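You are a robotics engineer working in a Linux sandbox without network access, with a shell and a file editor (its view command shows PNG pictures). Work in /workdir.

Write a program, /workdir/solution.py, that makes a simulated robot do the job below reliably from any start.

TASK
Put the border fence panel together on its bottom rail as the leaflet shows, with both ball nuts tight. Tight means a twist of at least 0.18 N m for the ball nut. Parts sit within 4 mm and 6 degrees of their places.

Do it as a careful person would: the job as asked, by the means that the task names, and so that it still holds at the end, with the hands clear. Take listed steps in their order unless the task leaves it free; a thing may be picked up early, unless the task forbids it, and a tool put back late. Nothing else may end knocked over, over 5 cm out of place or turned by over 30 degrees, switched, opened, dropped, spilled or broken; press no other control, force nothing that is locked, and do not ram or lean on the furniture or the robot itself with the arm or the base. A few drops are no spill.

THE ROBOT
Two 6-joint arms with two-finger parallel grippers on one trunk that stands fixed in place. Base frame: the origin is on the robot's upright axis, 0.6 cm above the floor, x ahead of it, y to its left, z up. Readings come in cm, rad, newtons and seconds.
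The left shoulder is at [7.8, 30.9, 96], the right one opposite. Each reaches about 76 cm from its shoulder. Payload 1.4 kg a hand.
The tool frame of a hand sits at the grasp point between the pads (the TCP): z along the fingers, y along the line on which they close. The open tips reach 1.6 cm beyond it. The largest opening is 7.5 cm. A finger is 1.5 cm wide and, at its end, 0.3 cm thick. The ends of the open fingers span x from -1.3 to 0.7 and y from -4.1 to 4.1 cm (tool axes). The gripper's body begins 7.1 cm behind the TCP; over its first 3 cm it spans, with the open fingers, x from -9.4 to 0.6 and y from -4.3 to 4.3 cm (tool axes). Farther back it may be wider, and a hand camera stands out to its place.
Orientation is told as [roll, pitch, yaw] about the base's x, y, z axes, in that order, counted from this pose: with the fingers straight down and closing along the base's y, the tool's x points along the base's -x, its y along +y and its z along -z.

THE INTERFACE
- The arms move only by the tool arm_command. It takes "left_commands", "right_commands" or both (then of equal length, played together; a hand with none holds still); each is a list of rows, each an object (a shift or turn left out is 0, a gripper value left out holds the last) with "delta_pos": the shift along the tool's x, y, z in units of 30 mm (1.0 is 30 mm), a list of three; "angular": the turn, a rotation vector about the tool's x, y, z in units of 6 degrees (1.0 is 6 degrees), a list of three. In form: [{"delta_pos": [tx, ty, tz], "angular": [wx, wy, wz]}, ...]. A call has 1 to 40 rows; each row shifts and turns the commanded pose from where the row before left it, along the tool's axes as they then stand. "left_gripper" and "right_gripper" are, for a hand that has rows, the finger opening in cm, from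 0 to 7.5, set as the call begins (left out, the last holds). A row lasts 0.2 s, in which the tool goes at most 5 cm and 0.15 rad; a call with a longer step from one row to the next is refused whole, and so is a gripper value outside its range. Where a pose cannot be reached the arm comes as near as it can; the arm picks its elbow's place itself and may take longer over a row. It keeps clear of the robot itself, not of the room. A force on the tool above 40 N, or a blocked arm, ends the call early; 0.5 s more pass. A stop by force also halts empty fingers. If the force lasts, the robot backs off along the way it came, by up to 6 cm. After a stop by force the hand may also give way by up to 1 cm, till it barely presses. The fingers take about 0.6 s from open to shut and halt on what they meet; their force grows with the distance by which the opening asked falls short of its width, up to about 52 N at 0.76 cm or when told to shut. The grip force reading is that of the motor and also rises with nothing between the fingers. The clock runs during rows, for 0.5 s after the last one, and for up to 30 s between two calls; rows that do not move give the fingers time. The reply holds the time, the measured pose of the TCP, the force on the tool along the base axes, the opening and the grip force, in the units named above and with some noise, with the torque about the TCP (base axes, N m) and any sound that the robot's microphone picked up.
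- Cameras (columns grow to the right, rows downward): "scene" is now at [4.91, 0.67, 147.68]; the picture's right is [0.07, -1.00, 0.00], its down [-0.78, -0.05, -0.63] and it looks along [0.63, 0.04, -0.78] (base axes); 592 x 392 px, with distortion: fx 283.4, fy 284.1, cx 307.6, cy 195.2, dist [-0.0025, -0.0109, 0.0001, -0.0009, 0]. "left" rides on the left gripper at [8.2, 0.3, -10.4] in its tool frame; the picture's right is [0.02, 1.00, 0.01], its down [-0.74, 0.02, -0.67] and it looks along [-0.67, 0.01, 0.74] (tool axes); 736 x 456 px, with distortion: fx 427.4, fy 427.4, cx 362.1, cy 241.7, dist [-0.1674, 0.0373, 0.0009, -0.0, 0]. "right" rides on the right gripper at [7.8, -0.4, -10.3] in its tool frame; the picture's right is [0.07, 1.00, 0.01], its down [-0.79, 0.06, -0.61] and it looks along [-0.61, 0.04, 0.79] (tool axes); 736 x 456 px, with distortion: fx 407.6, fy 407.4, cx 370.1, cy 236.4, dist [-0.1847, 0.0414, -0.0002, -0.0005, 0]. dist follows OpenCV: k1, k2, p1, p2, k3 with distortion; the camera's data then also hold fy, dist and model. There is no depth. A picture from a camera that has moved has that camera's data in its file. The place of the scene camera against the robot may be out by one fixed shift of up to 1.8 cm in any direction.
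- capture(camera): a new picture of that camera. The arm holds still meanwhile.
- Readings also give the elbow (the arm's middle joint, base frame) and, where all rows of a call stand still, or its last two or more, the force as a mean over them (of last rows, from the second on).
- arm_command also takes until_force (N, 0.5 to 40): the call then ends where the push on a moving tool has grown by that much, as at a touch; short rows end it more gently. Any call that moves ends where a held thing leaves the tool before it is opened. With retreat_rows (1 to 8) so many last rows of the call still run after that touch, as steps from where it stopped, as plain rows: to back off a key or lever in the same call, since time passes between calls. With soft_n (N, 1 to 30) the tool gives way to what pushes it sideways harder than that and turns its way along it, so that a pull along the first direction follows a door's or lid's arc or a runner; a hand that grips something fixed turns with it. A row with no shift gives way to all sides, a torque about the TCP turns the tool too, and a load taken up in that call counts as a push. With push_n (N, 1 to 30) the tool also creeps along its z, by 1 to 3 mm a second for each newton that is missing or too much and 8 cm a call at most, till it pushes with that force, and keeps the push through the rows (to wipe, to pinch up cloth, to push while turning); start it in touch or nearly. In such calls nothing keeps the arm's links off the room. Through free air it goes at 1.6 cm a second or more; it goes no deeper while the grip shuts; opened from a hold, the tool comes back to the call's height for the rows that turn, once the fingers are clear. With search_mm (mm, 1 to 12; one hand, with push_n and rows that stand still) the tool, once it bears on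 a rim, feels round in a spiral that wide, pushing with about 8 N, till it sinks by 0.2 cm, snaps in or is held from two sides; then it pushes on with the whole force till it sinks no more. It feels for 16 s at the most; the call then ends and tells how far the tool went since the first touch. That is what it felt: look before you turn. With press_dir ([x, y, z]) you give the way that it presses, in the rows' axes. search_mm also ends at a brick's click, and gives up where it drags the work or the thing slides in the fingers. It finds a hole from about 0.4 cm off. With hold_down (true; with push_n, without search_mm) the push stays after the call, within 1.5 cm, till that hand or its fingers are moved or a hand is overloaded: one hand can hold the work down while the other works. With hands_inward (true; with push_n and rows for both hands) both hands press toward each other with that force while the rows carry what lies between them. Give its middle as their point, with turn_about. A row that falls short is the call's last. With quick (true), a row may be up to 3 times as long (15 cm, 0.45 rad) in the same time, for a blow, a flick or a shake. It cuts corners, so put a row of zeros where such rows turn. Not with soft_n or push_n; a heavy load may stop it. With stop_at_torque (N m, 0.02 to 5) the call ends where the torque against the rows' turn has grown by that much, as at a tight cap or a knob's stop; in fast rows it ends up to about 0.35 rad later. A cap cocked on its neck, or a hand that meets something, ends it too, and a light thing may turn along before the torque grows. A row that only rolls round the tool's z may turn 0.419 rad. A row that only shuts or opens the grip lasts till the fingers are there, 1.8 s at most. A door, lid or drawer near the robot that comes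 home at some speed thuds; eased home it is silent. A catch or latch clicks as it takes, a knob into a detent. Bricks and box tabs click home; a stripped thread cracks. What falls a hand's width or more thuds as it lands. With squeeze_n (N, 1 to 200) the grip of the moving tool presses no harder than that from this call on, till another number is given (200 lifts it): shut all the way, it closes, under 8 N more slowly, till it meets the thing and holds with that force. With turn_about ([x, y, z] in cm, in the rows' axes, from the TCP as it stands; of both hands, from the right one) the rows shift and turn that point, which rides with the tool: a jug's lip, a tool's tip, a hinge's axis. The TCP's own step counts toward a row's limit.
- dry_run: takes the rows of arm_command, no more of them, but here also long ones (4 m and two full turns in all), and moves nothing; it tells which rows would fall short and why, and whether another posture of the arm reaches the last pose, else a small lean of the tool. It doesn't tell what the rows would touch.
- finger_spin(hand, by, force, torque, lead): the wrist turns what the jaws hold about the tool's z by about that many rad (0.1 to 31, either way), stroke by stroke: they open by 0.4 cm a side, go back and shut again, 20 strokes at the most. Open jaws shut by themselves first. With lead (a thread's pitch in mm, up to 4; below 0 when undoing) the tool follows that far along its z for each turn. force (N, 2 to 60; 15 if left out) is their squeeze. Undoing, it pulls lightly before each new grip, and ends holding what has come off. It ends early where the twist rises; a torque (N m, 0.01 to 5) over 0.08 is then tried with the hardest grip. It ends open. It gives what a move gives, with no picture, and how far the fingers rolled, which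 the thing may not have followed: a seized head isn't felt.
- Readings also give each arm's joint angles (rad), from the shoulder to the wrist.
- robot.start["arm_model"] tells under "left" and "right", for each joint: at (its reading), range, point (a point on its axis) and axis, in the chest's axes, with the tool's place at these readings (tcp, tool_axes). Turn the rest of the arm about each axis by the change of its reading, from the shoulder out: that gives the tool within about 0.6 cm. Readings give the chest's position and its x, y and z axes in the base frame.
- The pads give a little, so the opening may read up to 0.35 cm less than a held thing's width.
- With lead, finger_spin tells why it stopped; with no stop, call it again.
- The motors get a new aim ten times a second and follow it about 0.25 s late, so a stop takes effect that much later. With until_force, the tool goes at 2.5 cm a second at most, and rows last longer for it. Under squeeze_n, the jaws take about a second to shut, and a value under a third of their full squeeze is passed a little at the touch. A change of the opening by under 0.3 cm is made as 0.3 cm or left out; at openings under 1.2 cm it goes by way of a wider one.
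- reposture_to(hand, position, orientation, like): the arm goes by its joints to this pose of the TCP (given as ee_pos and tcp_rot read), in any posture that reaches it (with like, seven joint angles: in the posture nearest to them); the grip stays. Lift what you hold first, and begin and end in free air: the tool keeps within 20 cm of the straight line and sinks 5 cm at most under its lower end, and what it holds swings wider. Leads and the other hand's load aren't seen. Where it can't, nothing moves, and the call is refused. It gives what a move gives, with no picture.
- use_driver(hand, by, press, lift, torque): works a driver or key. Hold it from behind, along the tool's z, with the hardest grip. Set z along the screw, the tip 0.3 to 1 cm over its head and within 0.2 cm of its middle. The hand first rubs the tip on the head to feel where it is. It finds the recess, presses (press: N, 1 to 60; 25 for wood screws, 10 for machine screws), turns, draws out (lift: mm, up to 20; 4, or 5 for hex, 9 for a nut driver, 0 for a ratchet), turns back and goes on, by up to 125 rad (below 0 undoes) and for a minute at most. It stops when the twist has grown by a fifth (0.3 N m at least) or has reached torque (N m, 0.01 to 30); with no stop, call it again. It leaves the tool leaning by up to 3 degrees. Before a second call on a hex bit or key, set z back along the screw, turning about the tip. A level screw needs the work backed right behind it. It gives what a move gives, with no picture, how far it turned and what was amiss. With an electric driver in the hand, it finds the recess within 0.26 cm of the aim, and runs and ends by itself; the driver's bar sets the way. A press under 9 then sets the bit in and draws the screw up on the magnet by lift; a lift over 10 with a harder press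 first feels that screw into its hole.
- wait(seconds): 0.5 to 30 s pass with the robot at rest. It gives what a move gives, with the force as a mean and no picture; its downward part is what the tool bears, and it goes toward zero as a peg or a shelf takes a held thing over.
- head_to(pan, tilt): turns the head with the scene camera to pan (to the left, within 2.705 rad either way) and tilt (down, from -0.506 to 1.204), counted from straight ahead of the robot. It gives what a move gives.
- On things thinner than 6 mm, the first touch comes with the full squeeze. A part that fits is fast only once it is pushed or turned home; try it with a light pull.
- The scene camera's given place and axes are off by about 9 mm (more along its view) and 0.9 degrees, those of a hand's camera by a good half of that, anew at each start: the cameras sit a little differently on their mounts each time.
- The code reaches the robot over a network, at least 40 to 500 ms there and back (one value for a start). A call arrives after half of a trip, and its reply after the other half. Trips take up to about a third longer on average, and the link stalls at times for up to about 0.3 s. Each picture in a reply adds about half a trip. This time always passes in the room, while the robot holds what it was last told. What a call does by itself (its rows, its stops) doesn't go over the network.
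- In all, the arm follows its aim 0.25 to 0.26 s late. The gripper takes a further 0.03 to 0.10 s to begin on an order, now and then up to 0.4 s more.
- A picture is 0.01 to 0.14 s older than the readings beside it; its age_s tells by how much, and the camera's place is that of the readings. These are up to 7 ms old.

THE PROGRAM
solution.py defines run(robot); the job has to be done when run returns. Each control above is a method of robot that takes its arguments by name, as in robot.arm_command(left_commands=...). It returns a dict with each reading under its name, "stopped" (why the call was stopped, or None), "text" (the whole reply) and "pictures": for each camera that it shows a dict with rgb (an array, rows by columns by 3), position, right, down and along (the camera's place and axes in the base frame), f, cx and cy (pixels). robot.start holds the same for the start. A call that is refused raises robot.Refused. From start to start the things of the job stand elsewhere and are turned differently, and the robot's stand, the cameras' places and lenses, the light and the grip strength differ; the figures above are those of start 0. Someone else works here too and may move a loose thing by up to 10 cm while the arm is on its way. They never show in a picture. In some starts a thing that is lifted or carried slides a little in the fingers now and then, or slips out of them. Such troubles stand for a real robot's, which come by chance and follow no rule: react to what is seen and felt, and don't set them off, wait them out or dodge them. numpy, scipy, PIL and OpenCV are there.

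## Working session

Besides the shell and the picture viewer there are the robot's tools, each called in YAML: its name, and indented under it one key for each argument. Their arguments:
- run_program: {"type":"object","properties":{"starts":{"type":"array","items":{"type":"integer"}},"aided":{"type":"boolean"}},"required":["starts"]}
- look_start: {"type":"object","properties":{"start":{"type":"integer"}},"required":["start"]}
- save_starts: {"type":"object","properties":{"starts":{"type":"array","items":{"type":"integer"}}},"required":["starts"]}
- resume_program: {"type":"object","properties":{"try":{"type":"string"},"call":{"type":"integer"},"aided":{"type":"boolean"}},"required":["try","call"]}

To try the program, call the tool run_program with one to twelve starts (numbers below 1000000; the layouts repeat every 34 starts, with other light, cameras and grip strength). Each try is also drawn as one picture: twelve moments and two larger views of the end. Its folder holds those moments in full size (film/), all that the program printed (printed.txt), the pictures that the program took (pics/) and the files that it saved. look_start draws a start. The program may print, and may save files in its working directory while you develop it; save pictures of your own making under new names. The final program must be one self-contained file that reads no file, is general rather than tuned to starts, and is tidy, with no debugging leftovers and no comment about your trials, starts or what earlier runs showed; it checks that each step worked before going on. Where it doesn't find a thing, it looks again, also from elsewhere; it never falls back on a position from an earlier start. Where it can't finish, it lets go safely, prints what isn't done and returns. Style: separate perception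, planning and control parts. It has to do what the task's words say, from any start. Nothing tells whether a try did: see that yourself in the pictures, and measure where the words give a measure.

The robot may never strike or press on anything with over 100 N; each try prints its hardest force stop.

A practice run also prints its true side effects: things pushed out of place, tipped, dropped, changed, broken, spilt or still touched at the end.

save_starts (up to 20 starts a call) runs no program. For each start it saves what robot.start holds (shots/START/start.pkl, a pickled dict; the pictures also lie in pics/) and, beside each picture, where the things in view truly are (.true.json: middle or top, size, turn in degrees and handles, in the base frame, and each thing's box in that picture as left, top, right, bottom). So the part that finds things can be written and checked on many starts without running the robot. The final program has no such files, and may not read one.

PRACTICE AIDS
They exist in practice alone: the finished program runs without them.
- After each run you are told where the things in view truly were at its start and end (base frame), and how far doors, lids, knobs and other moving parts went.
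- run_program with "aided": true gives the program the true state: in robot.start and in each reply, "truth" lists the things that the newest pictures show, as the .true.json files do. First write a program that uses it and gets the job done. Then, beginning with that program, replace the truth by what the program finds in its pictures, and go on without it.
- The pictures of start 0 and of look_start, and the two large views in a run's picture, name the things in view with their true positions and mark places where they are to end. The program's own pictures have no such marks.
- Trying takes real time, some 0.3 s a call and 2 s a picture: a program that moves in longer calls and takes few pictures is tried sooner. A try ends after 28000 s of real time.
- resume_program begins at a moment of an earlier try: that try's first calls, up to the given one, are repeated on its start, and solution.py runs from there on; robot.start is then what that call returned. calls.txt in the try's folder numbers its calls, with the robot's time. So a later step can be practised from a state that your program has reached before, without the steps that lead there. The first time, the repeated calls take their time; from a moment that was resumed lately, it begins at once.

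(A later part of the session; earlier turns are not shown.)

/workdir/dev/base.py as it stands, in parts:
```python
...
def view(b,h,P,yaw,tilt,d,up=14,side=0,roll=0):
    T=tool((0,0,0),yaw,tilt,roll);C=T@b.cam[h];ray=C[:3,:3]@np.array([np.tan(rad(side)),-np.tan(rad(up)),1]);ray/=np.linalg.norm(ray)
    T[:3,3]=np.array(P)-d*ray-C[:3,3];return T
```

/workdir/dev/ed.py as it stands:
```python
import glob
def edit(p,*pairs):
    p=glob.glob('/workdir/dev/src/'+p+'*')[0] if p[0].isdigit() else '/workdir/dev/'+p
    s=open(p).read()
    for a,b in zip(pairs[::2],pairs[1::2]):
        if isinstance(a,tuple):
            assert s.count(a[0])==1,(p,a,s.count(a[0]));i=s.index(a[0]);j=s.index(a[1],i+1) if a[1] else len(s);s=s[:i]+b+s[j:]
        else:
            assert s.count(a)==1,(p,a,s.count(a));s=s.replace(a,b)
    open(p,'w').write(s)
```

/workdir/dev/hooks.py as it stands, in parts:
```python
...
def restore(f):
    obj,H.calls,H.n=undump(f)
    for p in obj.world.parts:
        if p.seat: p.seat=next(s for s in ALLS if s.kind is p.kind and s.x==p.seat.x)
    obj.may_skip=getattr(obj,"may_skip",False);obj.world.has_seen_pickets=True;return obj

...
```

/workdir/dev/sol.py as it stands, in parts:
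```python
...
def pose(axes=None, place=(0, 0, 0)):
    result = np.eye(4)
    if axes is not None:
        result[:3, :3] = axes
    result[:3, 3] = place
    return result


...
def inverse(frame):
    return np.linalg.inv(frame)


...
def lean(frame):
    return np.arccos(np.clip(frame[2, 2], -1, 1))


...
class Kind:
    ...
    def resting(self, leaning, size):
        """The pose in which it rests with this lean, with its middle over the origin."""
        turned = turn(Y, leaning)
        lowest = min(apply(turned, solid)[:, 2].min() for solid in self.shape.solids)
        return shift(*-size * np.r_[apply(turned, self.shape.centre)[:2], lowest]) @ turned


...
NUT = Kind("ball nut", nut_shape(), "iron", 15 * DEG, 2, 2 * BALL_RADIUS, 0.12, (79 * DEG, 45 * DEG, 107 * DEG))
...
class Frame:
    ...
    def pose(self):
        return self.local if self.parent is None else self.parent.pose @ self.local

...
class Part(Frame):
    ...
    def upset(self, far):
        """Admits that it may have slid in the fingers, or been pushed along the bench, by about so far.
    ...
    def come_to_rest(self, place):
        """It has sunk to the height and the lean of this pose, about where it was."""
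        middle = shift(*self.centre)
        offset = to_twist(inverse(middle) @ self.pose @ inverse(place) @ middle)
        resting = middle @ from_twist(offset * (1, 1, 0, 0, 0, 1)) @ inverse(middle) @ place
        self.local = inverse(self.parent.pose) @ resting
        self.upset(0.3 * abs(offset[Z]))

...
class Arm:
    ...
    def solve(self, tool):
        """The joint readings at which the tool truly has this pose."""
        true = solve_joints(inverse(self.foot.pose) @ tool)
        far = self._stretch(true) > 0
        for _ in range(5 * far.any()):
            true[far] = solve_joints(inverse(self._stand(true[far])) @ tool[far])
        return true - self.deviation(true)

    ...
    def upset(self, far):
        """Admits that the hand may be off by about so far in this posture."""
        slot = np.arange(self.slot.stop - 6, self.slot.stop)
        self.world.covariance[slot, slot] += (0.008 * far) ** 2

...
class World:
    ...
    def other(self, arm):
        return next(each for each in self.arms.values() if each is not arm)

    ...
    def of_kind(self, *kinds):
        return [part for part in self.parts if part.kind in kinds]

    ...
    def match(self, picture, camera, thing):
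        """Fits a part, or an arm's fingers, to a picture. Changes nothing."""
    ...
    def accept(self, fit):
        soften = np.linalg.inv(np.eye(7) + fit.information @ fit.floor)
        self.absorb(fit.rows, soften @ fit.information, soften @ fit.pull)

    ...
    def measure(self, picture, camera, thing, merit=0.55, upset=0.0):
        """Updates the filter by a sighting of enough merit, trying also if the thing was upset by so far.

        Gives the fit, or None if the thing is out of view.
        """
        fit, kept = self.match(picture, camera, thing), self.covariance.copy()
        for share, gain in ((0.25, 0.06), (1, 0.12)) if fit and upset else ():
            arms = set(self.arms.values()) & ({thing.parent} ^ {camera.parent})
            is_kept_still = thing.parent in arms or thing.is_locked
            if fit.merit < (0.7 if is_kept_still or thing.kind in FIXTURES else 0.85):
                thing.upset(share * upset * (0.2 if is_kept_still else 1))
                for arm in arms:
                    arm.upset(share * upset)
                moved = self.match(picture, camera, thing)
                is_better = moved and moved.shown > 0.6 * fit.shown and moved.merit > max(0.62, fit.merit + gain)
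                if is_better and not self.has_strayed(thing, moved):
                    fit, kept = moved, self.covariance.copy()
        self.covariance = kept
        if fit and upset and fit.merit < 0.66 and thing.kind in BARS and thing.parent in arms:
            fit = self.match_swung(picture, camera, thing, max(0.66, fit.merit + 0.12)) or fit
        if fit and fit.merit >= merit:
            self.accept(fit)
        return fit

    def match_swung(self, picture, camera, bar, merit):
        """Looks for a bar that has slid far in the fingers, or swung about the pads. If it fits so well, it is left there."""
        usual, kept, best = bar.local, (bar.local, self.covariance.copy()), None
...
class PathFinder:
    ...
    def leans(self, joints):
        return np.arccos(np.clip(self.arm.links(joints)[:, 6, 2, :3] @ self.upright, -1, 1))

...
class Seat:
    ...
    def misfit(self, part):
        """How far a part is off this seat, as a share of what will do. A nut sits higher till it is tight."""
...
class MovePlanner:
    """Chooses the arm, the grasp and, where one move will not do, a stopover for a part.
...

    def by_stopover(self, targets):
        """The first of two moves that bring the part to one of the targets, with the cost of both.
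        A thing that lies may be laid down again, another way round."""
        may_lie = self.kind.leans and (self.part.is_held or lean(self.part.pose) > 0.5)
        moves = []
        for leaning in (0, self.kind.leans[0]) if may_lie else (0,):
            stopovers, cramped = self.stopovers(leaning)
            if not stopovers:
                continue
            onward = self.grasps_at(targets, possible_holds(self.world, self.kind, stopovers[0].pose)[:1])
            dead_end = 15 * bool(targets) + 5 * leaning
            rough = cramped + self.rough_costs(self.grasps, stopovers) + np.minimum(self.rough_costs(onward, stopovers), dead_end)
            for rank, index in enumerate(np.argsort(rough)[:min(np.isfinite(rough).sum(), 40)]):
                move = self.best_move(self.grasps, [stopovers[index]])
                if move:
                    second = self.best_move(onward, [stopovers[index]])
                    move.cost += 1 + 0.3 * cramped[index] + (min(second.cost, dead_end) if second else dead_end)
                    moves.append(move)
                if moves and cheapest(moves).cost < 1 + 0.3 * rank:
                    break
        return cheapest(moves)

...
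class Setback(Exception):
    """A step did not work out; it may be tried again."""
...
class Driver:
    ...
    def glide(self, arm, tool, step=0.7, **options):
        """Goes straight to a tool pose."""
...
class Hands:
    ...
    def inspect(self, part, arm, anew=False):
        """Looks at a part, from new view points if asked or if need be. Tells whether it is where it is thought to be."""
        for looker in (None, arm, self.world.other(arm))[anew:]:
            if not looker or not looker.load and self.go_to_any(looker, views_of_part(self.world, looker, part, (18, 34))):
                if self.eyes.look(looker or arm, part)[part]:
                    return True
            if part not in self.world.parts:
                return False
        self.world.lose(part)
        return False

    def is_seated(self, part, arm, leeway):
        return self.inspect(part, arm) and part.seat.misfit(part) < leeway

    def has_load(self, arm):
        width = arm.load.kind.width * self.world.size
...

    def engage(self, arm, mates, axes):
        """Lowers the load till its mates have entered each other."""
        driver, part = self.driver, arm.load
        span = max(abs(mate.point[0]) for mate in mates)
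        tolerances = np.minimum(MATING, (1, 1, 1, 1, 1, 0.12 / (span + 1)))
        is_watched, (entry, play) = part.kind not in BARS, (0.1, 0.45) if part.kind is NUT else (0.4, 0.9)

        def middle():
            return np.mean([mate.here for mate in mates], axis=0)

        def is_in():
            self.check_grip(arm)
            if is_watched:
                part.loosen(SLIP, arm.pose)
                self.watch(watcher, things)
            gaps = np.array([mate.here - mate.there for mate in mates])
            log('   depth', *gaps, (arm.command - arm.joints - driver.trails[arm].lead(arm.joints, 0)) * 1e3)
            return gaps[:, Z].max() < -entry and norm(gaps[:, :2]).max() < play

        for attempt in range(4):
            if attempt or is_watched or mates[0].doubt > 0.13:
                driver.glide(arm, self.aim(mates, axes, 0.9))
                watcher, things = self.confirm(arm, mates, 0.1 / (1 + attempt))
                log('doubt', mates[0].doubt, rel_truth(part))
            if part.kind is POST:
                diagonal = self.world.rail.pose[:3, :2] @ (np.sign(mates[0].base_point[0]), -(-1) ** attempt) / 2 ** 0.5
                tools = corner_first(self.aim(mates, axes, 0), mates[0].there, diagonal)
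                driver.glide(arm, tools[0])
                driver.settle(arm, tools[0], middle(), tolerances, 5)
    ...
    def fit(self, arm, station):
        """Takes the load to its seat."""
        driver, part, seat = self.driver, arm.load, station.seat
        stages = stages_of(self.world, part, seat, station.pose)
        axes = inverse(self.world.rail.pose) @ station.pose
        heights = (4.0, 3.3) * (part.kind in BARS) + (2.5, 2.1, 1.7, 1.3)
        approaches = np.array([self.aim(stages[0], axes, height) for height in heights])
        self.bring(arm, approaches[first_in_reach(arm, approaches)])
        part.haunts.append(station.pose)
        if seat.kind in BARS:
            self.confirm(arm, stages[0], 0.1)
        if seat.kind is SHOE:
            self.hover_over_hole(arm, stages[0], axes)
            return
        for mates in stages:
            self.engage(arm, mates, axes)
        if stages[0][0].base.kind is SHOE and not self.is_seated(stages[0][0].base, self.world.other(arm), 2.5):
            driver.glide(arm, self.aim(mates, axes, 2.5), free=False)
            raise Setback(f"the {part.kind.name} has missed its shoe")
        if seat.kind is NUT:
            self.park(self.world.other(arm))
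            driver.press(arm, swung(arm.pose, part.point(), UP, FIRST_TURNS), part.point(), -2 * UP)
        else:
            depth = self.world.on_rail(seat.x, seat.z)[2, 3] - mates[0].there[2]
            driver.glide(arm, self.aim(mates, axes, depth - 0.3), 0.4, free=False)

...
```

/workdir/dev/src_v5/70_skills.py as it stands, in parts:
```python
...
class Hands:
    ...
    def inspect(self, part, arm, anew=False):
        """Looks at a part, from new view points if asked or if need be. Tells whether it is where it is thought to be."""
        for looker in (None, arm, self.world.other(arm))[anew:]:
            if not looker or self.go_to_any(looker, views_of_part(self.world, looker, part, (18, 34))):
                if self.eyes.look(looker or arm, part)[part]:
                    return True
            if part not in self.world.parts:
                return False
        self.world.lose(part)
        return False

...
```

View /workdir/tmp/a.png

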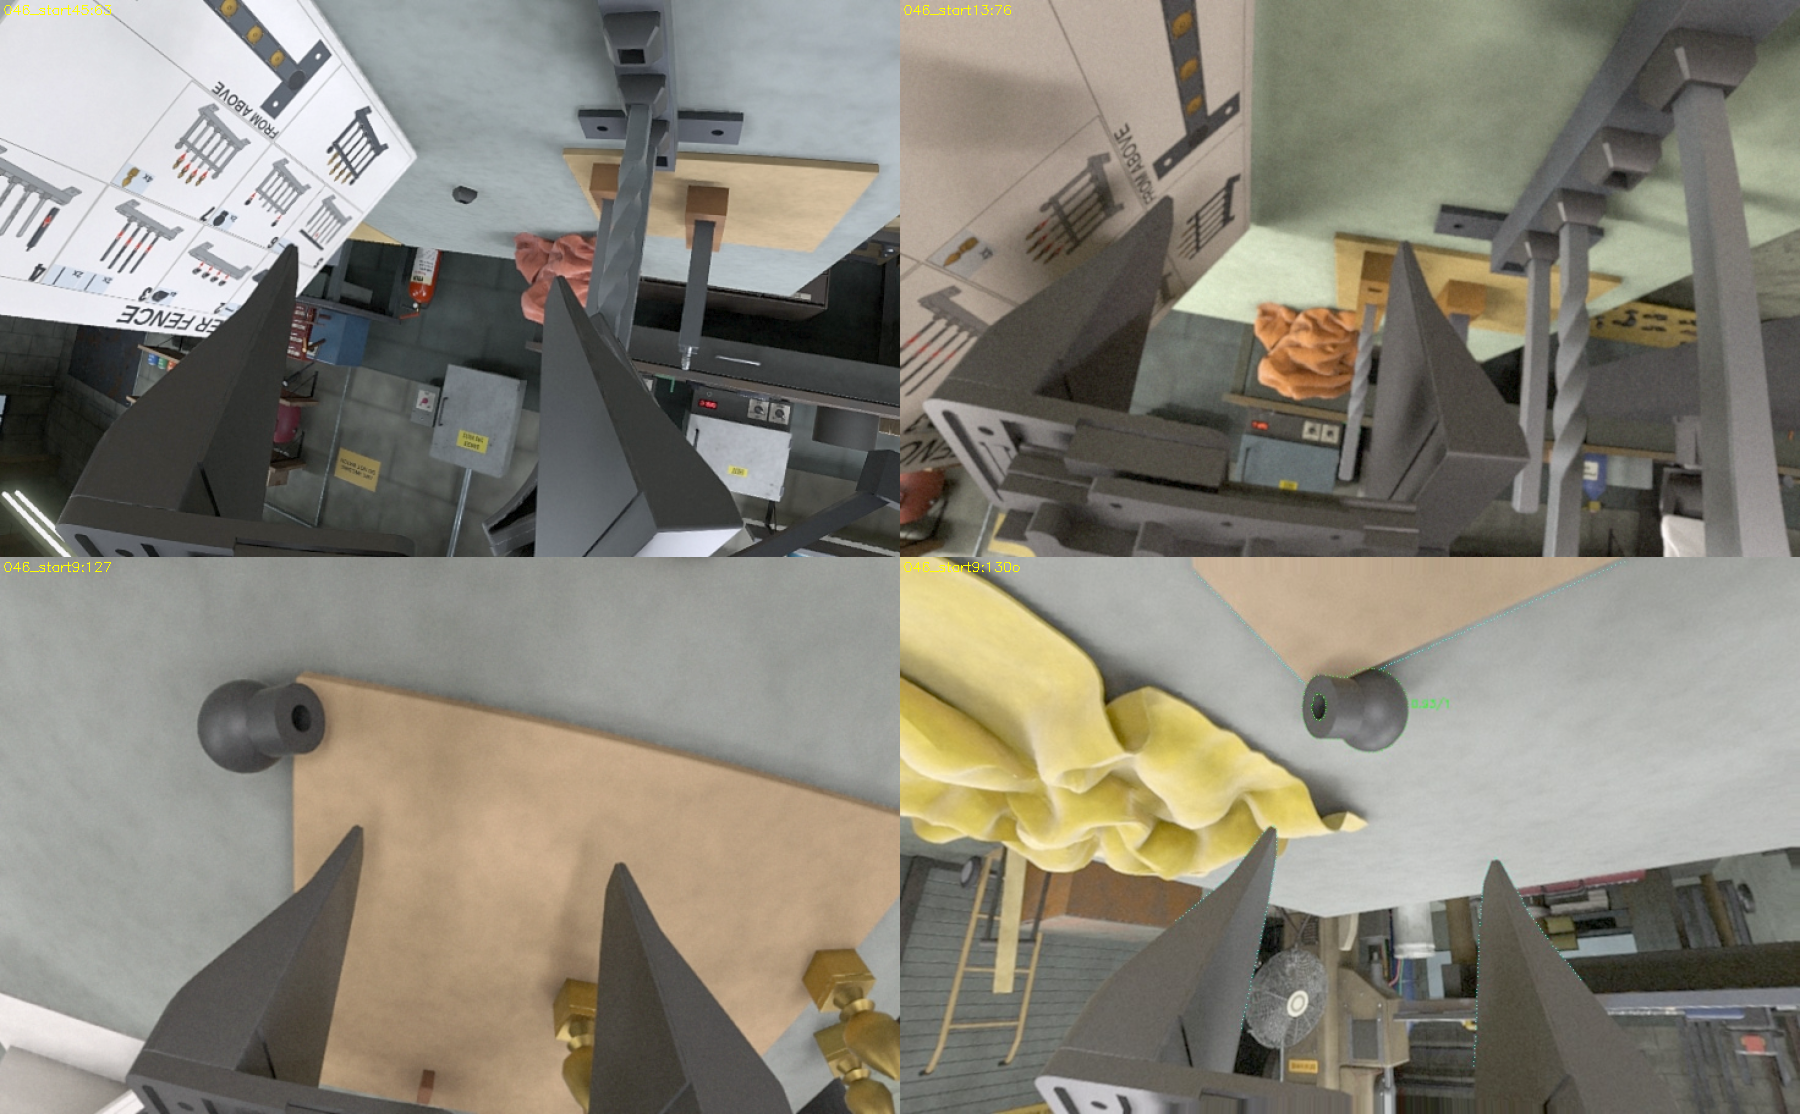

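```bash
cd /workdir/dev; export OMP_NUM_THREADS=1; grep -n "def resting" -B22 -A12 src/10_model.py; grep -n "^NUT\|^FINIAL\|^SHOE" src/10_model.py; cat > t13.py <<'E'
from sol import *
j=restore('/workdir/runs/046_start9/ck_566.pkl');w=j.world
p=[n for n in w.of_kind(NUT) if not n.seat][0];print(p.pose);print(NUT.resting(NUT.leans[0],1))
pl=MovePlanner(w,p)
for a,h in pl.grasps:
    for q,d in zip(h.poses,h.drawbacks): t=p.pose@q;print(t[:3,2],t[:3,1],round(d,1),a.solve(t))
print([ (c if not hasattr(c,'shape') else c.shape) for c in w.clutter][:3])
E
python3 t13.py; sed -n 1,100p src/50_plan.py
```

```text
364-def leaflet_shape():
365-    """A card that leans back, toward +y, in three strips."""
366-    shape, edges = Shape(), [ring(24.6 * share, 20.0, 0.05, y=13.5 * share) for share in (0, 0.25, 0.6, 1)]
367-    for k in range(3):
368-        shape.skin(edges[k:k + 2], foot=k == 0, head=k == 2)
369-    return shape.finish()
370-
371-
372-@dataclass(frozen=True, eq=False)
373-class Kind:
374-    """A sort of thing: how it looks, its turning symmetry, how many the kit has, its width in
375-    the grip, its mass in kg, and the leans in which it can lie besides standing upright."""
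376-    name: str
377-    shape: Shape
378-    material: str
379-    period: float
380-    count: int = 1
381-    width: float = 0.0
382-    mass: float = 0.0
383-    leans: tuple = ()
384-
385-    @functools.lru_cache(maxsize=64)
386:    def resting(self, leaning, size):
387-        """The pose in which it rests with this lean, with its middle over the origin."""
388-        turned = turn(Y, leaning)
389-        lowest = min(apply(turned, solid)[:, 2].min() for solid in self.shape.solids)
390-        return shift(*-size * np.r_[apply(turned, self.shape.centre)[:2], lowest]) @ turned
391-
392-
393-BOTTOM_RAIL = Kind("bottom rail", bottom_rail_shape(), "steel", np.pi)
394-SHOE = Kind("picket shoe", shoe_shape(), "iron", QUARTER, 4, 2.8, 0.05, (QUARTER, np.pi))
395-PLAIN = Kind("plain picket", picket_shape(PLAIN_LENGTH), "steel", QUARTER, 2, 1.2, 0.22, (QUARTER,))
396-TWISTED = Kind("twisted picket", picket_shape(TWISTED_LENGTH, (6.1, 15.45)), "steel", QUARTER, 2, 1.2, 0.24, (QUARTER,))
397-POST = Kind("end post", post_shape(), "steel", QUARTER, 2, 2.0, 0.15, (QUARTER,))
398-TOP_RAIL = Kind("punched top rail", top_rail_shape(), "steel", np.pi, 1, 2.5, 0.4)
270:SHOE_HEIGHT = 1.7
394:SHOE = Kind("picket shoe", shoe_shape(), "iron", QUARTER, 4, 2.8, 0.05, (QUARTER, np.pi))
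399:NUT = Kind("ball nut", nut_shape(), "iron", 15 * DEG, 2, 2 * BALL_RADIUS, 0.12, (79 * DEG, 45 * DEG, 107 * DEG))
400:FINIAL = Kind("bud finial", finial_shape(), "brass", QUARTER, 4, 2.0, 0.07, (88.5 * DEG,))
[[ -0.25  -0.54   0.8   62.03]
 [ -0.2    0.84   0.5  -38.48]
 [ -0.95  -0.04  -0.32  75.83]
 [  0.     0.     0.     1.  ]]
[[ 0.19  0.    0.98 -2.09]
 [ 0.    1.    0.    0.  ]
 [-0.98  0.    0.19  1.09]
 [ 0.    0.    0.    1.  ]]
[ 0.56  0.02 -0.83] [-0.03  1.   -0.  ] 1.5 [-0.13  1.14 -0.52  0.39  0.07 -0.15]
[ 0.64  0.02 -0.77] [-0.03  1.   -0.  ] 1.5 [-0.13  1.07 -0.32  0.15  0.09 -0.15]
[ 0.47  0.02 -0.88] [-0.03  1.   -0.  ] 1.8 [-0.12  1.26 -0.81  0.66  0.05 -0.16]
[ 0.56  0.02 -0.83] [-0.03  1.   -0.  ] 2.0 [-0.13  1.14 -0.52  0.39  0.07 -0.15]
[ 0.64  0.02 -0.77] [-0.03  1.   -0.  ] 2.0 [-0.13  1.07 -0.32  0.15  0.09 -0.15]
[ 0.47  0.02 -0.88] [-0.03  1.   -0.  ] 2.4 [-0.12  1.26 -0.81  0.66  0.05 -0.16]
[ 0.45  0.14 -0.88] [-0.29  0.96 -0.  ] 2.4 [-0.14  1.31 -0.9   0.74  0.18 -0.41]
[ 0.53  0.16 -0.83] [-0.29  0.96 -0.  ] 2.8 [-0.15  1.18 -0.6   0.47  0.22 -0.4 ]
[(array([35.3, 72. ,  0. ]), array([37.7, 73. ,  6. ])), (array([37.8, 64.5,  0. ]), array([40.2, 78. ,  6. ])), (array([40.3, 54.5,  0. ]), array([42.7, 83. ,  6. ]))]


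# =============================================================================
# Planning: room to move, and paths through it
# =============================================================================

JOINT_LEVERS = np.array([55, 50, 40, 25, 22, 12])
TRAVEL_MARGIN = 2.4


def cargo_spheres(kind, size, in_tool):
    """Rows of x, y, z and radius that cover a part which has this pose in the tool."""
    spheres = []
    for low, high in kind.shape.boxes * size:
        half = (high - low) / 2
        radius = 0.95 * norm(np.sort(half)[:2])
        reach = np.eye(3)[half.argmax()] * max(half.max() - 0.7 * radius, 0)
        for share in np.linspace(-1, 1, int(1.5 * norm(reach) / radius) + 2):
            spheres.append((*apply(in_tool, (low + high) / 2 + share * reach), radius))
    return np.array(spheres)


class Room:
    """What one arm has to keep clear of, now or when some more seats are filled.
    Each box has a factor on the margin that it needs. Till all pickets have been seen, their whole row is shunned."""

    def __init__(self, world, arm, without=(), partner=True, filled=()):
        self.arm = arm
        boxes = [(np.eye(4), (-50, -150, 0), (200, 150, world.bench), 0.35)]
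        boxes += [(np.eye(4), low, high, 1.5) for low, high in ROBOT_BODY.boxes]
        boxes += [(world.table.pose, *box, 0.5) for box in world.clutter]
        boxes += [(world.on_rail(seat.x, seat.z), *box, 1.0) for seat in filled for box in seat.kind.shape.boxes * world.size]
        if arm and not world.has_seen_pickets:
            boxes += [(rack.pose, (-11, RACK_DEPTH - 4, 0), (11, RACK_DEPTH + 4, 22), 1.0) for rack in world.of_kind(RACK)]
        for part in world.parts:
            if part not in without and part.parent is not arm:
                for low, high in part.shape.boxes * part.size:
                    is_support = part.kind is BOTTOM_RAIL or (part.kind in (RACK, BOARD) and low[2] == 0)
                    boxes.append((part.pose, low, high, 0.35 if is_support else 1.0))
        frames, lows, highs, cares = (np.array(column, np.float32) for column in zip(*boxes))
        to_local = inverse(frames @ shift(*(lows + highs).T / 2)).astype(np.float32)
        self.to_local, self.halves, self.cares = to_local[:, :3], (highs - lows)[..., None] / 2, cares[:, None]
        self.is_flat = (highs - lows)[:, :2].min(axis=1) > 12
        self.balls = np.array([(6, 30 * side, 94, 6.0) for side in SIDES.values()])
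        if partner:
            self.add_arm(world.other(arm))

    def add_arm(self, arm, lowered=0):
        self.balls = np.r_[self.balls, np.column_stack(arm.spheres(arm.joints, arm.opening)) - (0, 0, lowered, 0)]

    def box_distances(self, points):
        """Rows: boxes. Columns: points."""
        local = self.to_local @ np.vstack([points.T, np.ones(len(points))]).astype(np.float32)
        outside = np.maximum(np.abs(local, out=local) - self.halves, 0, out=local)
        return np.sqrt(np.einsum("bin,bin->bn", outside, outside))

    def gaps(self, points, radii, least_care=0.0):
        """The clearance of each sphere, divided by the factor of what is nearest."""
        to_boxes = (self.box_distances(points) - radii) / np.maximum(self.cares, least_care)
        to_balls = (cdist(points, self.balls[:, :3]) - self.balls[:, 3]).min(axis=1) - radii
        return np.minimum(to_boxes.min(axis=0), to_balls / 2)

    def ease(self, joints, opening, cargo=None, travelling=False):
        """For each row of joint angles, the clearance as a share of the margin that is wanted."""
        if len(joints) > 60:
            return np.concatenate([self.ease(some, opening, cargo, travelling) for some in np.array_split(joints, 2)])
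        centres, radii = self.arm.spheres(joints, opening, cargo)
        first = len(LINK_SPHERES)
        gaps = self.gaps(centres.reshape(-1, 3), np.tile(radii, len(joints)), 0.8 * travelling).reshape(len(joints), -1)
        own = (norm(centres[:, first:, None] - centres[:, None, :4]) - radii[:4]).min(axis=2) - radii[first:]
        gaps[:, first:] = np.minimum(gaps[:, first:], own)
        if travelling:
            return np.minimum(gaps[:, 2:].min(axis=1) / TRAVEL_MARGIN, 0.3 + self.leeway(joints, opening))
        wanted = np.minimum(0.4 + 0.08 * norm(centres[0] - self.arm.links(joints[0])[6, :3, 3]) - 0.04 * opening, 2.0)
        return np.minimum((gaps / wanted)[:, 2:].min(axis=1), 2 * self.leeway(joints, opening))

    def leeway(self, joints, opening):
        """How much nearer to its plate the robot lets the hand come, which it judges by its own readings."""
        spheres, (low, high) = guard_spheres(opening, self.arm.camera.local), ROBOT_BODY.boxes[0]
        centres = (self.arm.nominal_foot @ forward(joints)[:, None] @ shift(*spheres[:, :3].T))[..., :3, 3]
        return (norm(np.maximum(low - centres, centres - high).clip(min=0)) - spheres[:, 3]).min(axis=1)


class PathFinder:
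    """Bidirectional random trees in joint space. Long parts are carried nearly level."""

    def __init__(self, world, arm, goal, demand=1.0):
        self.arm, self.room, self.demand = arm, Room(world, arm), demand
        self.ends = np.array([arm.joints, goal])
        self.cargo = self.upright = None
        if arm.load:
            in_tool = arm.load.local
            self.cargo = cargo_spheres(arm.load.kind, world.size, in_tool)
            if arm.load.kind in (*BARS, TOP_RAIL):
                self.upright = in_tool[:3, 2]
                self.most_lean = self.leans(self.ends).max() + 0.4
        self.end_ease = self.room.ease(self.ends, arm.opening, self.cargo, True)
        self.least_room = min(0.03, self.arm.joint_room(self.ends).min() - 0.001)

    def leans(self, joints):
```

```bash
cd /workdir/dev; export OMP_NUM_THREADS=1; python3 - <<'E'
from ed import edit
edit('52','''    def by_stopover(self, targets):
        """The first of two moves that bring the part to one of the targets, with the cost of both.
        A thing that lies may be laid down again, another way round."""
        may_lie = self.kind.leans and (self.part.is_held or lean(self.part.pose) > 0.5)
        moves = []
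        for leaning in (0, self.kind.leans[0]) if may_lie else (0,):
''','''    def leanings(self):
        """How the part may be put down. One that lies may be laid down again, and one that is propped up be let go as it is."""
        now, lying = lean(self.part.pose), list(self.kind.leans[:1])
        is_propped = self.kind in (NUT, FINIAL) and now > lying[0] + 0.1
        return [0] + lying * bool(self.part.is_held or now > 0.5) + [now] * bool(is_propped)

    def by_stopover(self, targets):
        """The first of two moves that bring the part to one of the targets, with the cost of both."""
        moves = []
        for leaning in self.leanings():
''')
edit('30','''        """It has sunk to the height and the lean of this pose, about where it was."""
''','''        """It has sunk to the height and the lean of this pose, or on till it lies, about where it was."""
        if self.kind in (NUT, FINIAL) and lean(place) > self.kind.leans[0]:
            place = place @ inverse(self.kind.resting(lean(place), self.size)) @ self.kind.resting(self.kind.leans[0], self.size)
''','''        Gives the fit, or None if the thing is out of view.
        """
        fit, kept = self.match(picture, camera, thing), self.covariance.copy()
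        for share, gain in ((0.25, 0.06), (1, 0.12)) if fit and upset else ():
            arms = set(self.arms.values()) & ({thing.parent} ^ {camera.parent})
''','''        Gives the fit, or None if the thing is out of view. Once the bottom rail is seen, the camera's place is not doubted.
        """
        fit, kept = self.match(picture, camera, thing), self.covariance.copy()
        arms = set(self.arms.values()) & ({thing.parent} ^ {camera.parent}) if fit and upset else set()
        for share, gain in ((0.25, 0.06), (1, 0.12)) if fit and upset else ():
''','''                for arm in arms:
                    arm.upset(share * upset)
''','''                for arm in arms:
                    arm.upset(share * upset * (arm is not camera.parent or not picture.shows_rail))
''','''        if fit and upset and fit.merit < 0.66 and thing.kind in BARS and thing.parent in arms:
''','''        if arms and thing.kind in BARS and thing.parent in arms and fit.merit < 0.66:
''','''            self.accept(fit)
        return fit

    def match_swung''','''            self.accept(fit)
            picture.shows_rail |= thing is self.rail and fit.merit > 0.72 and fit.shown > 0.3
        return fit

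    def match_swung''')
edit('70','''        if stages[0][0].base.kind is SHOE and not self.is_seated(stages[0][0].base, self.world.other(arm), 2.5):
            driver.glide(arm, self.aim(mates, axes, 2.5), free=False)
            raise Setback(f"the {part.kind.name} has missed its shoe")
''','','''    def is_seated(self, part, arm, leeway):
        return self.inspect(part, arm) and part.seat.misfit(part) < leeway

''','','not looker or not looker.load and self.go_to_any','not looker or self.go_to_any',
'''    def engage(self, arm, mates, axes):
        """Lowers the load till its mates have entered each other."""
''','''    def engage(self, arm, mates, axes):
        """Lowers the load till its mates have entered each other.
        A picket that misses the rail's hole may have missed its shoe too, and has to begin anew."""
''','''        for attempt in range(4):
            if attempt or is_watched''','''        for attempt in range(1 if part.kind in (PLAIN, TWISTED) and mates[0].base is self.world.rail else 4):
            if attempt or is_watched''')
E
sed -n 1,40p src/20_outline.py; for f in ../runs/04[246]_start*/log.txt; do awk '/MOVE/{k=$4" "$5;n=0;d=0} /depth/{n++} /doubt/{d++} /PUT|SETBACK/{if(k~/picket$/ && n) printf "%d ", n}' $f; done | tr ' ' '\n' | sort -n | uniq -c | tr '\n' ';'
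```

```text
# =============================================================================
# Perception: fitting an outline to a picture
# =============================================================================

EDGE_NOISE = 0.6
OUTLINE_BIAS = 0.25
EDGE_DIRECTIONS = 12


class Picture:
    """A camera picture with its lens distortion taken out."""
    _maps = {}

    def __init__(self, shot):
        rows, columns = shot["rgb"].shape[:2]
        border = np.array((70, 30) if abs(shot["dist"][0]) > 0.05 else (0, 0))
        self.focal = shot["f"]
        axes = Rotation.from_matrix(np.array([shot["right"], shot["down"], shot["along"]]).T).as_matrix()
        self.told_pose = pose(axes, shot["position"])
        self.centre = border + (shot["cx"], shot["cy"])
        key = (shot["f"], shot["cx"], shot["cy"])
        if key not in self._maps:
            lens = np.array([[shot["f"], 0, shot["cx"]], [0, shot["fy"], shot["cy"]], [0, 0, 1]])
            ideal = np.array([[self.focal, 0, self.centre[0]], [0, self.focal, self.centre[1]], [0, 0, 1]])
            size = (int(columns + 2 * border[0]), int(rows + 2 * border[1]))
            u, v = cv2.initUndistortRectifyMap(lens, np.array(shot["dist"], float), None, ideal, size, cv2.CV_32FC1)
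            self._maps[key] = u, v, (u > 3) & (u < columns - 4) & (v > 3) & (v < rows - 4)
        u, v, self.valid = self._maps[key]
        self.rgb = cv2.remap(np.asarray(shot["rgb"], np.float32), u, v, cv2.INTER_CUBIC,
                             borderMode=cv2.BORDER_REPLICATE).clip(0, 255)

    def project(self, points):
        return self.focal * points[..., :2] / np.maximum(points[..., 2:], 0.5) + self.centre

    def ray(self, pixels):
        plane = (np.asarray(pixels, float) - self.centre) / self.focal
        return unit(np.concatenate([plane, np.ones_like(plane[..., :1])], axis=-1))

     72 2;     20 3;     12 4;      9 5;      2 6;      4 7;      2 8;      3 9;
```

```bash
cd /workdir/dev; python3 - <<'E'
from ed import edit
edit('20','''    _maps = {}
''','''    _maps, shows_rail = {}, False
''')
E
for f in ../runs/04[246]_start*/log.txt; do sed 's/\[ */[/g' $f | awk -v f=$f '/MOVE/{k=$4" "$5;n=0;s=$1} /depth/{n++; s=s" "$6} /doubt/{s=s" |"} /PUT|SETBACK/{if(k~/picket$/ && n>3) print substr(f,9,12), s, $3}' ; done | tr -d ']'
```

```text
042_start11/ [238 | 0.06 0.1 | -0.7 -0.09 -1.15 PUT
042_start14/ [752 | -0.55 | 0.07 0.08 | -0.71 SETBACK
042_start14/ [900 | -0.72 | 0.12 0.1 | -0.1 -1.14 PUT
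042_start14/ [984 | -0.64 | 0.43 0.47 | 0.46 0.41 | -0.2 -0.97 PUT
042_start19/ [266 | 0.07 0.07 | -0.64 -0.56 PUT
042_start20/ [290 | 0.01 0. | -0.71 -0.7 PUT
042_start21/ [237 | -0.84 -0.18 -0.16 | -0.28 -0.2 | -0.24 -0.18 | -0.21 -0.17 SETBACK
042_start21/ [285 | 0.12 0.08 | -0.28 -0.31 | -0.29 -0.32 | -0.42 -0.6 PUT
042_start34/ [435 | -0.31 -1.74 | -0.83 -0.74 PUT
042_start47/ [282 | 0.08 0.04 | -0.81 -0.13 -1.49 PUT
042_start47/ [362 | 0.03 -1.63 | -0.97 -0.57 PUT
044_start14/ [201 -0.3 -1.64 | -0.64 -0.14 -1.01 PUT
044_start15/ [181 -0.26 -1.5 | -0.59 -0.58 PUT
044_start35/ [238 -0.39 -1.76 | -0.67 -0.62 PUT
044_start37/ [254 -0.34 -1.63 | -0.37 -1.64 | -0.66 -0.39 -1.59 PUT
044_start37/ [320 0. -0.02 | -0.25 -1.58 | -0.86 -0.9 PUT
044_start5/l [197 -0.14 -1.44 | -0.45 -0.64 PUT
044_start5/l [271 -0.14 -1.68 | -0.73 -0.71 PUT
044_start6/l [311 -0.2 -1.71 | -0.69 -0.32 -1.29 PUT
046_start13/ [214 -0.01 0. | -0.68 -0.68 PUT
046_start36/ [212 -0.61 0.01 -1.95 | -0.08 -2.13 | -0.05 -1.77 | 0.17 0.11 SETBACK
046_start36/ [278 -0.69 0.13 -2.03 | 0.66 0.63 | -0.06 -1.98 | -0.88 PUT
046_start44/ [204 -0.34 -1.75 | -0.74 -0.14 -1.45 PUT
046_start45/ [200 -0.21 -1.61 | -0.02 0.02 | -0.72 -0.13 -1.06 SETBACK
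046_start45/ [249 -0.4 -1.6 | -0.63 -0.08 -1.1 PUT
046_start45/ [390 -0.8 0.07 -0.01 | -0.15 -1.54 PUT
046_start46/ [221 -0.01 -0. | -0.35 -1.66 | 0.07 0.12 | -0.68 -0.15 -1.06 PUT
046_start46/ [405 -0.01 0. | -0.71 -0.22 -1.74 PUT
046_start53/ [180 -0.36 -1.78 | -0.7 0. -0.03 | -0.25 -0.77 PUT
046_start54/ [290 -0.7 0.04 0.04 | -0.6 PUT
046_start68/ [332 -0.83 -0.21 -1.67 | -0.09 -1.69 | -0.82 PUT
046_start8/l [277 -0.02 -0.02 | -0.93 -0.83 PUT
```

```bash
cd /workdir/dev; ./R 046_start36 212 335 'settle' 190 | cut -c1-170 | head -60;  ./R 046_start68 332 375 'settle' 170
```

```text
[212 376] pic 50 left d0.08/0.22 pl:0.94/0 tw:0.90/3 tw:0.99/3
[212 376] CHECKPOINT  real 639s
[212 376] MOVE plain picket left [70.29 -0.68 91.83] cost 0.0 hold [-0.   -0.4  18.66] tilt 83 open 2.4 -8.4
[215 380] pic 51 left d0.00/0.20 pl:0.95/0
[218 384] pic 52 right d0.09/0.13 bo:0.98/6 sh:0.88/5 pl:0.94/1 sh:0.98/4 fi:0.93/12 sh:0.98/5 sh:0.98/4
[225 392]    depth [ 0.06 -0.14 -0.61] [  4.    15.47  13.02  -6.42 -10.55   5.59]
[228 395]    depth [ 0.18 -0.24  0.01] [-0.26 25.46 12.86 -7.58 -0.58 -5.94]
[229 400]    depth [-1.1   0.46 -1.95] [ 5.97 22.64 15.48 48.05 -8.94 10.41]
[232 403] pic 53 left d0.09/0.29 pl:0.80/1 tw:0.97/9
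[235 410] pic 54 right d0.10/0.27 bo:0.94/1 pl:0.73/7 sh:0.74/1 sh:0.87/9 sh:0.98/1
[238 415] doubt 0.05727608624771322 true [-8.44 -0.11 13.15] yaw -1 tilt 1 | believed [-8.37 -0.18 13.08] yaw -0.1 lean 1.3
[238 415] pic 55 right d0.11/0.14 bo:0.94/3 pl:0.86/13 pu:0.95/3 fi:0.98/4 nu:0.77/0 sh:0.74/4 sh:0.99/7 sh:1.00/11
[244 421]    depth [ 0.14 -0.26 -0.08] [ 4.21 24.38 14.19 -7.75 -9.7  -5.05]
[245 427]    depth [-1.05  0.69 -2.13] [ 1.89 21.69 11.86 49.04 -2.88  9.61]
[248 429] pic 56 left d0.04/0.28 pl:0.77/2 tw:0.98/4
[251 433] pic 57 right d0.03/0.25 bo:0.96/3 pl:0.85/3 pu:0.93/1 fi:0.85/6 nu:1.00/0 !sh:0.12/0 sh:0.92/12 sh:0.96/17 sh:0.99/13
[254 439] doubt 0.03346623202387093 true [-8.54  0.06 13.64] yaw 0 tilt 2 | believed [-8.48  0.05 13.61] yaw 0.3 lean 1.7
[254 439] pic 58 right d0.24/0.14 bo:0.96/12 pl:0.97/10 !sh:0.39/1 sh:0.76/7 sh:0.99/13 sh:0.99/15
[260 446]    depth [ 0.08 -0.12 -0.05] [  2.55  27.31 -11.16   8.19  -5.55   5.13]
[261 451]    depth [-0.92  0.47 -1.77] [ 1.76 23.73 18.62 25.58 -4.12 14.55]
[264 454] pic 59 left d0.07/0.27 pl:0.82/1 tw:0.96/15
[267 460] pic 60 right d0.09/0.24 bo:0.94/7 pl:0.83/3 pu:0.92/3 fi:1.00/0 fi:0.82/10 nu:1.00/1 !sh:0.23/2 sh:0.84/13 sh:0.99/8 sh:0.99/9
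[270 467] doubt 0.024685326915198664 true [-8.46  0.33 14.04] yaw -1 tilt 2 | believed [-8.46  0.22 14.07] yaw -0.3 lean 1.9
[270 467] pic 61 right d0.04/0.11 bo:0.96/0 pl:0.97/3 pu:0.93/8 !sh:0.21/0 sh:0.95/9 fi:0.95/2 sh:1.00/8 sh:1.00/9
[276 473]    depth [ 0.53 -0.47  0.17] [ 0.84 20.89 -3.7   0.73  5.32  7.8 ]
[277 479]    depth [ 0.38 -0.16  0.11] [ 0.04  8.5  22.28 60.15 -5.9   8.08]
[277 479] SETBACK the plain picket does not go in
[278 480] CHECKPOINT  real 874s
[278 480] MOVE plain picket left [53.4  -7.95 89.75] cost 0.0 hold [-0.01 -0.39 18.76] tilt 74 open 2.4 -8.4
[282 488] pic 62 left d0.00/0.28 pl:0.87/2
[285 493] pic 63 right d0.08/0.26 bo:0.97/5 sh:0.86/4 pl:0.84/3 sh:0.94/4 fi:0.89/1 sh:0.98/3 sh:1.00/2
[291 500]    depth [ 0.11 -0.14 -0.69] [ 0.39 15.47  6.21  1.69  0.7  -3.01]
[294 503]    depth [ 0.42 -0.39  0.13] [-3.51 24.66 11.    2.14  9.44  8.76]
[295 509]    depth [-0.72  0.61 -2.03] [ -2.4  -13.5   16.78  30.76   7.47  10.48]
[297 510] pic 64 left d0.13/0.28 pl:0.86/4 tw:0.86/6
[300 516] pic 65 right d0.16/0.27 bo:0.93/2 pl:0.88/2 !sh:0.42/7 sh:0.85/6 fi:0.95/2 sh:0.89/7
[303 520] doubt 0.05600356653609246 true [-8.49 -0.03 12.96] yaw -1 tilt 1 | believed [-8.47 -0.05 13.55] yaw -0.6 lean 0.7
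[303 520] pic 66 right d0.03/0.12 bo:0.98/1 pl:0.83/14 pu:0.82/1 fi:0.93/2 !sh:0.26/1 !sh:0.69/6 sh:0.87/11 sh:0.84/9
[306 524]    depth [ 1.06 -0.52  0.66] [ -0.77  24.66  -0.22  10.56   7.13 -10.34]
[307 530]    depth [ 0.83 -0.24  0.63] [-3.67 11.78 23.13 65.83 -0.17  5.58]
[310 532] pic 67 left d0.07/0.27 pl:0.91/11 tw:0.92/4
[313 536] pic 68 right d0.05/0.25 bo:0.95/2 pl:0.81/6 pu:0.91/1 fi:0.94/0 fi:0.81/4 nu:1.00/0 !sh:0.20/7 sh:0.88/16 sh:0.98/15 sh:0.97/10
[316 542] doubt 0.028680320179446328 true [-8.84 -0.   13.55] yaw 0 tilt 0 | believed [-8.82 -0.11 13.61] yaw 0.3 lean 0.2
[316 542] pic 69 right d0.03/0.12 bo:0.98/1 pl:0.96/2 pu:0.90/2 !sh:0.44/2 sh:0.97/5 fi:0.97/1 sh:0.95/5 sh:0.97/7
[322 549]    depth [ 0.1  -0.03 -0.06] [ -3.87  29.47  12.79 -17.5   10.93  -4.01]
[323 554]    depth [-0.9   0.59 -1.98] [ -1.39 -10.82  11.62  31.28   4.75  12.53]
[326 557] pic 70 left d0.05/0.27 pl:0.88/1 tw:0.91/5
[329 560] pic 71 right d0.06/0.25 bo:0.95/0 pl:0.98/3 !sh:0.19/2 sh:0.87/4 sh:0.98/14 sh:0.99/1
[332 565] doubt 0.03257380538160371 true [-8.52 -0.16 13.15] yaw 0 tilt 1 | believed [-8.45 -0.18 13.14] yaw -0.3 lean 1.2
[332 565] pic 72 right d0.02/0.12 bo:0.92/2 pl:0.90/0 pu:0.93/3 fi:0.96/1 fi:0.94/3 nu:0.98/0 !sh:0.34/1 sh:0.97/6 fi:0.93/1 sh:0.99/7 sh:0.99/6
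[332 632] pic 77 right d0.04/1.05 tw:0.85/3 !po:0.69/4
[332 632] CHECKPOINT  real 1082s
[332 632] MOVE twisted picket right [55.75 21.5  89.62] cost 0.0 hold [ 0.   -0.45 18.53] tilt 76 open 2.4 2.8
[335 638] pic 78 right d0.05/0.18 tw:0.89/0 pl:0.74/1 tw:0.87/1 pl:0.79/1
[338 645] pic 79 left d0.07/0.21 bo:0.99/1 sh:0.69/3 tw:0.71/4 pl:0.93/1 tw:0.80/1 pl:0.95/2 sh:0.72/3 fi:0.97/0 sh:0.76/1 sh:0.82/2
[340 649]    depth [-0.02 -0.09 -0.83] [ -0.35   8.46  19.12 -14.95  -6.69  -6.04]
[343 653]    depth [ 0.18  0.09 -0.21] [ 0.94 23.06 13.6  -7.67 -1.1  -7.66]
[344 658]    depth [-1.08 -0.31 -1.67] [ 3.94 13.03 -5.52 40.55 -8.41 -0.93]
[347 661] pic 80 right d0.22/0.26 tw:0.89/2 pl:0.92/4 tw:0.87/2 pl:0.81/1
[350 664] doubt 0.03271679924697122 true [ 2.76  0.12 14.68] yaw 1 tilt 2 | believed [ 2.77  0.12 14.74] yaw 0.4 lean 1.9
[350 664] pic 81 left d0.07/0.18 bo:0.97/4 tw:0.78/10 pl:0.87/1 tw:0.81/2 pl:0.71/2 !sh:0.66/3 fi:0.96/3 !sh:0.33/1 sh:0.78/1
[356 671]    depth [ 0.23  0.12 -0.09] [ -5.13  25.14 -14.75  -8.46   9.11   9.46]
[357 676]    depth [-1.33  0.12 -1.69] [  0.73  17.89 -16.22  49.84 -13.67  -6.33]
[360 679] pic 82 right d0.12/0.25 tw:0.87/2 pl:0.91/1 tw:0.92/2 pl:0.79/1
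[363 682] pic 83 left d0.06/0.16 bo:0.99/5 tw:0.82/11 pl:0.91/0 tw:0.78/5 pl:0.75/0 sh:0.81/0 fi:0.92/1 sh:0.94/0 !sh:0.14/0 !sh:0.63/1
[366 685] doubt 0.032086634451388915 true [ 2.96  0.1  14.89] yaw 0 tilt 2 | believed [ 2.95  0.13 14.87] yaw 0.0 lean 2.2
[366 685] pic 84 left d0.05/0.14 bo:0.93/1 tw:0.80/3 pl:0.73/0 tw:0.85/1 pl:0.80/2 sh:0.75/3 fi:0.95/0 !sh:0.37/0 sh:0.76/1
[372 691]    depth [-0.08  0.04 -0.82] [  3.86  10.36 -13.03  10.64 -11.84   3.25]
[373 691] pic 85 left d0.01/0.06 bo:0.93/0 pl:0.75/0 tw:0.85/2 tw:0.81/0 pl:0.80/1 sh:0.70/2 fi:0.95/0 sh:0.82/2
```

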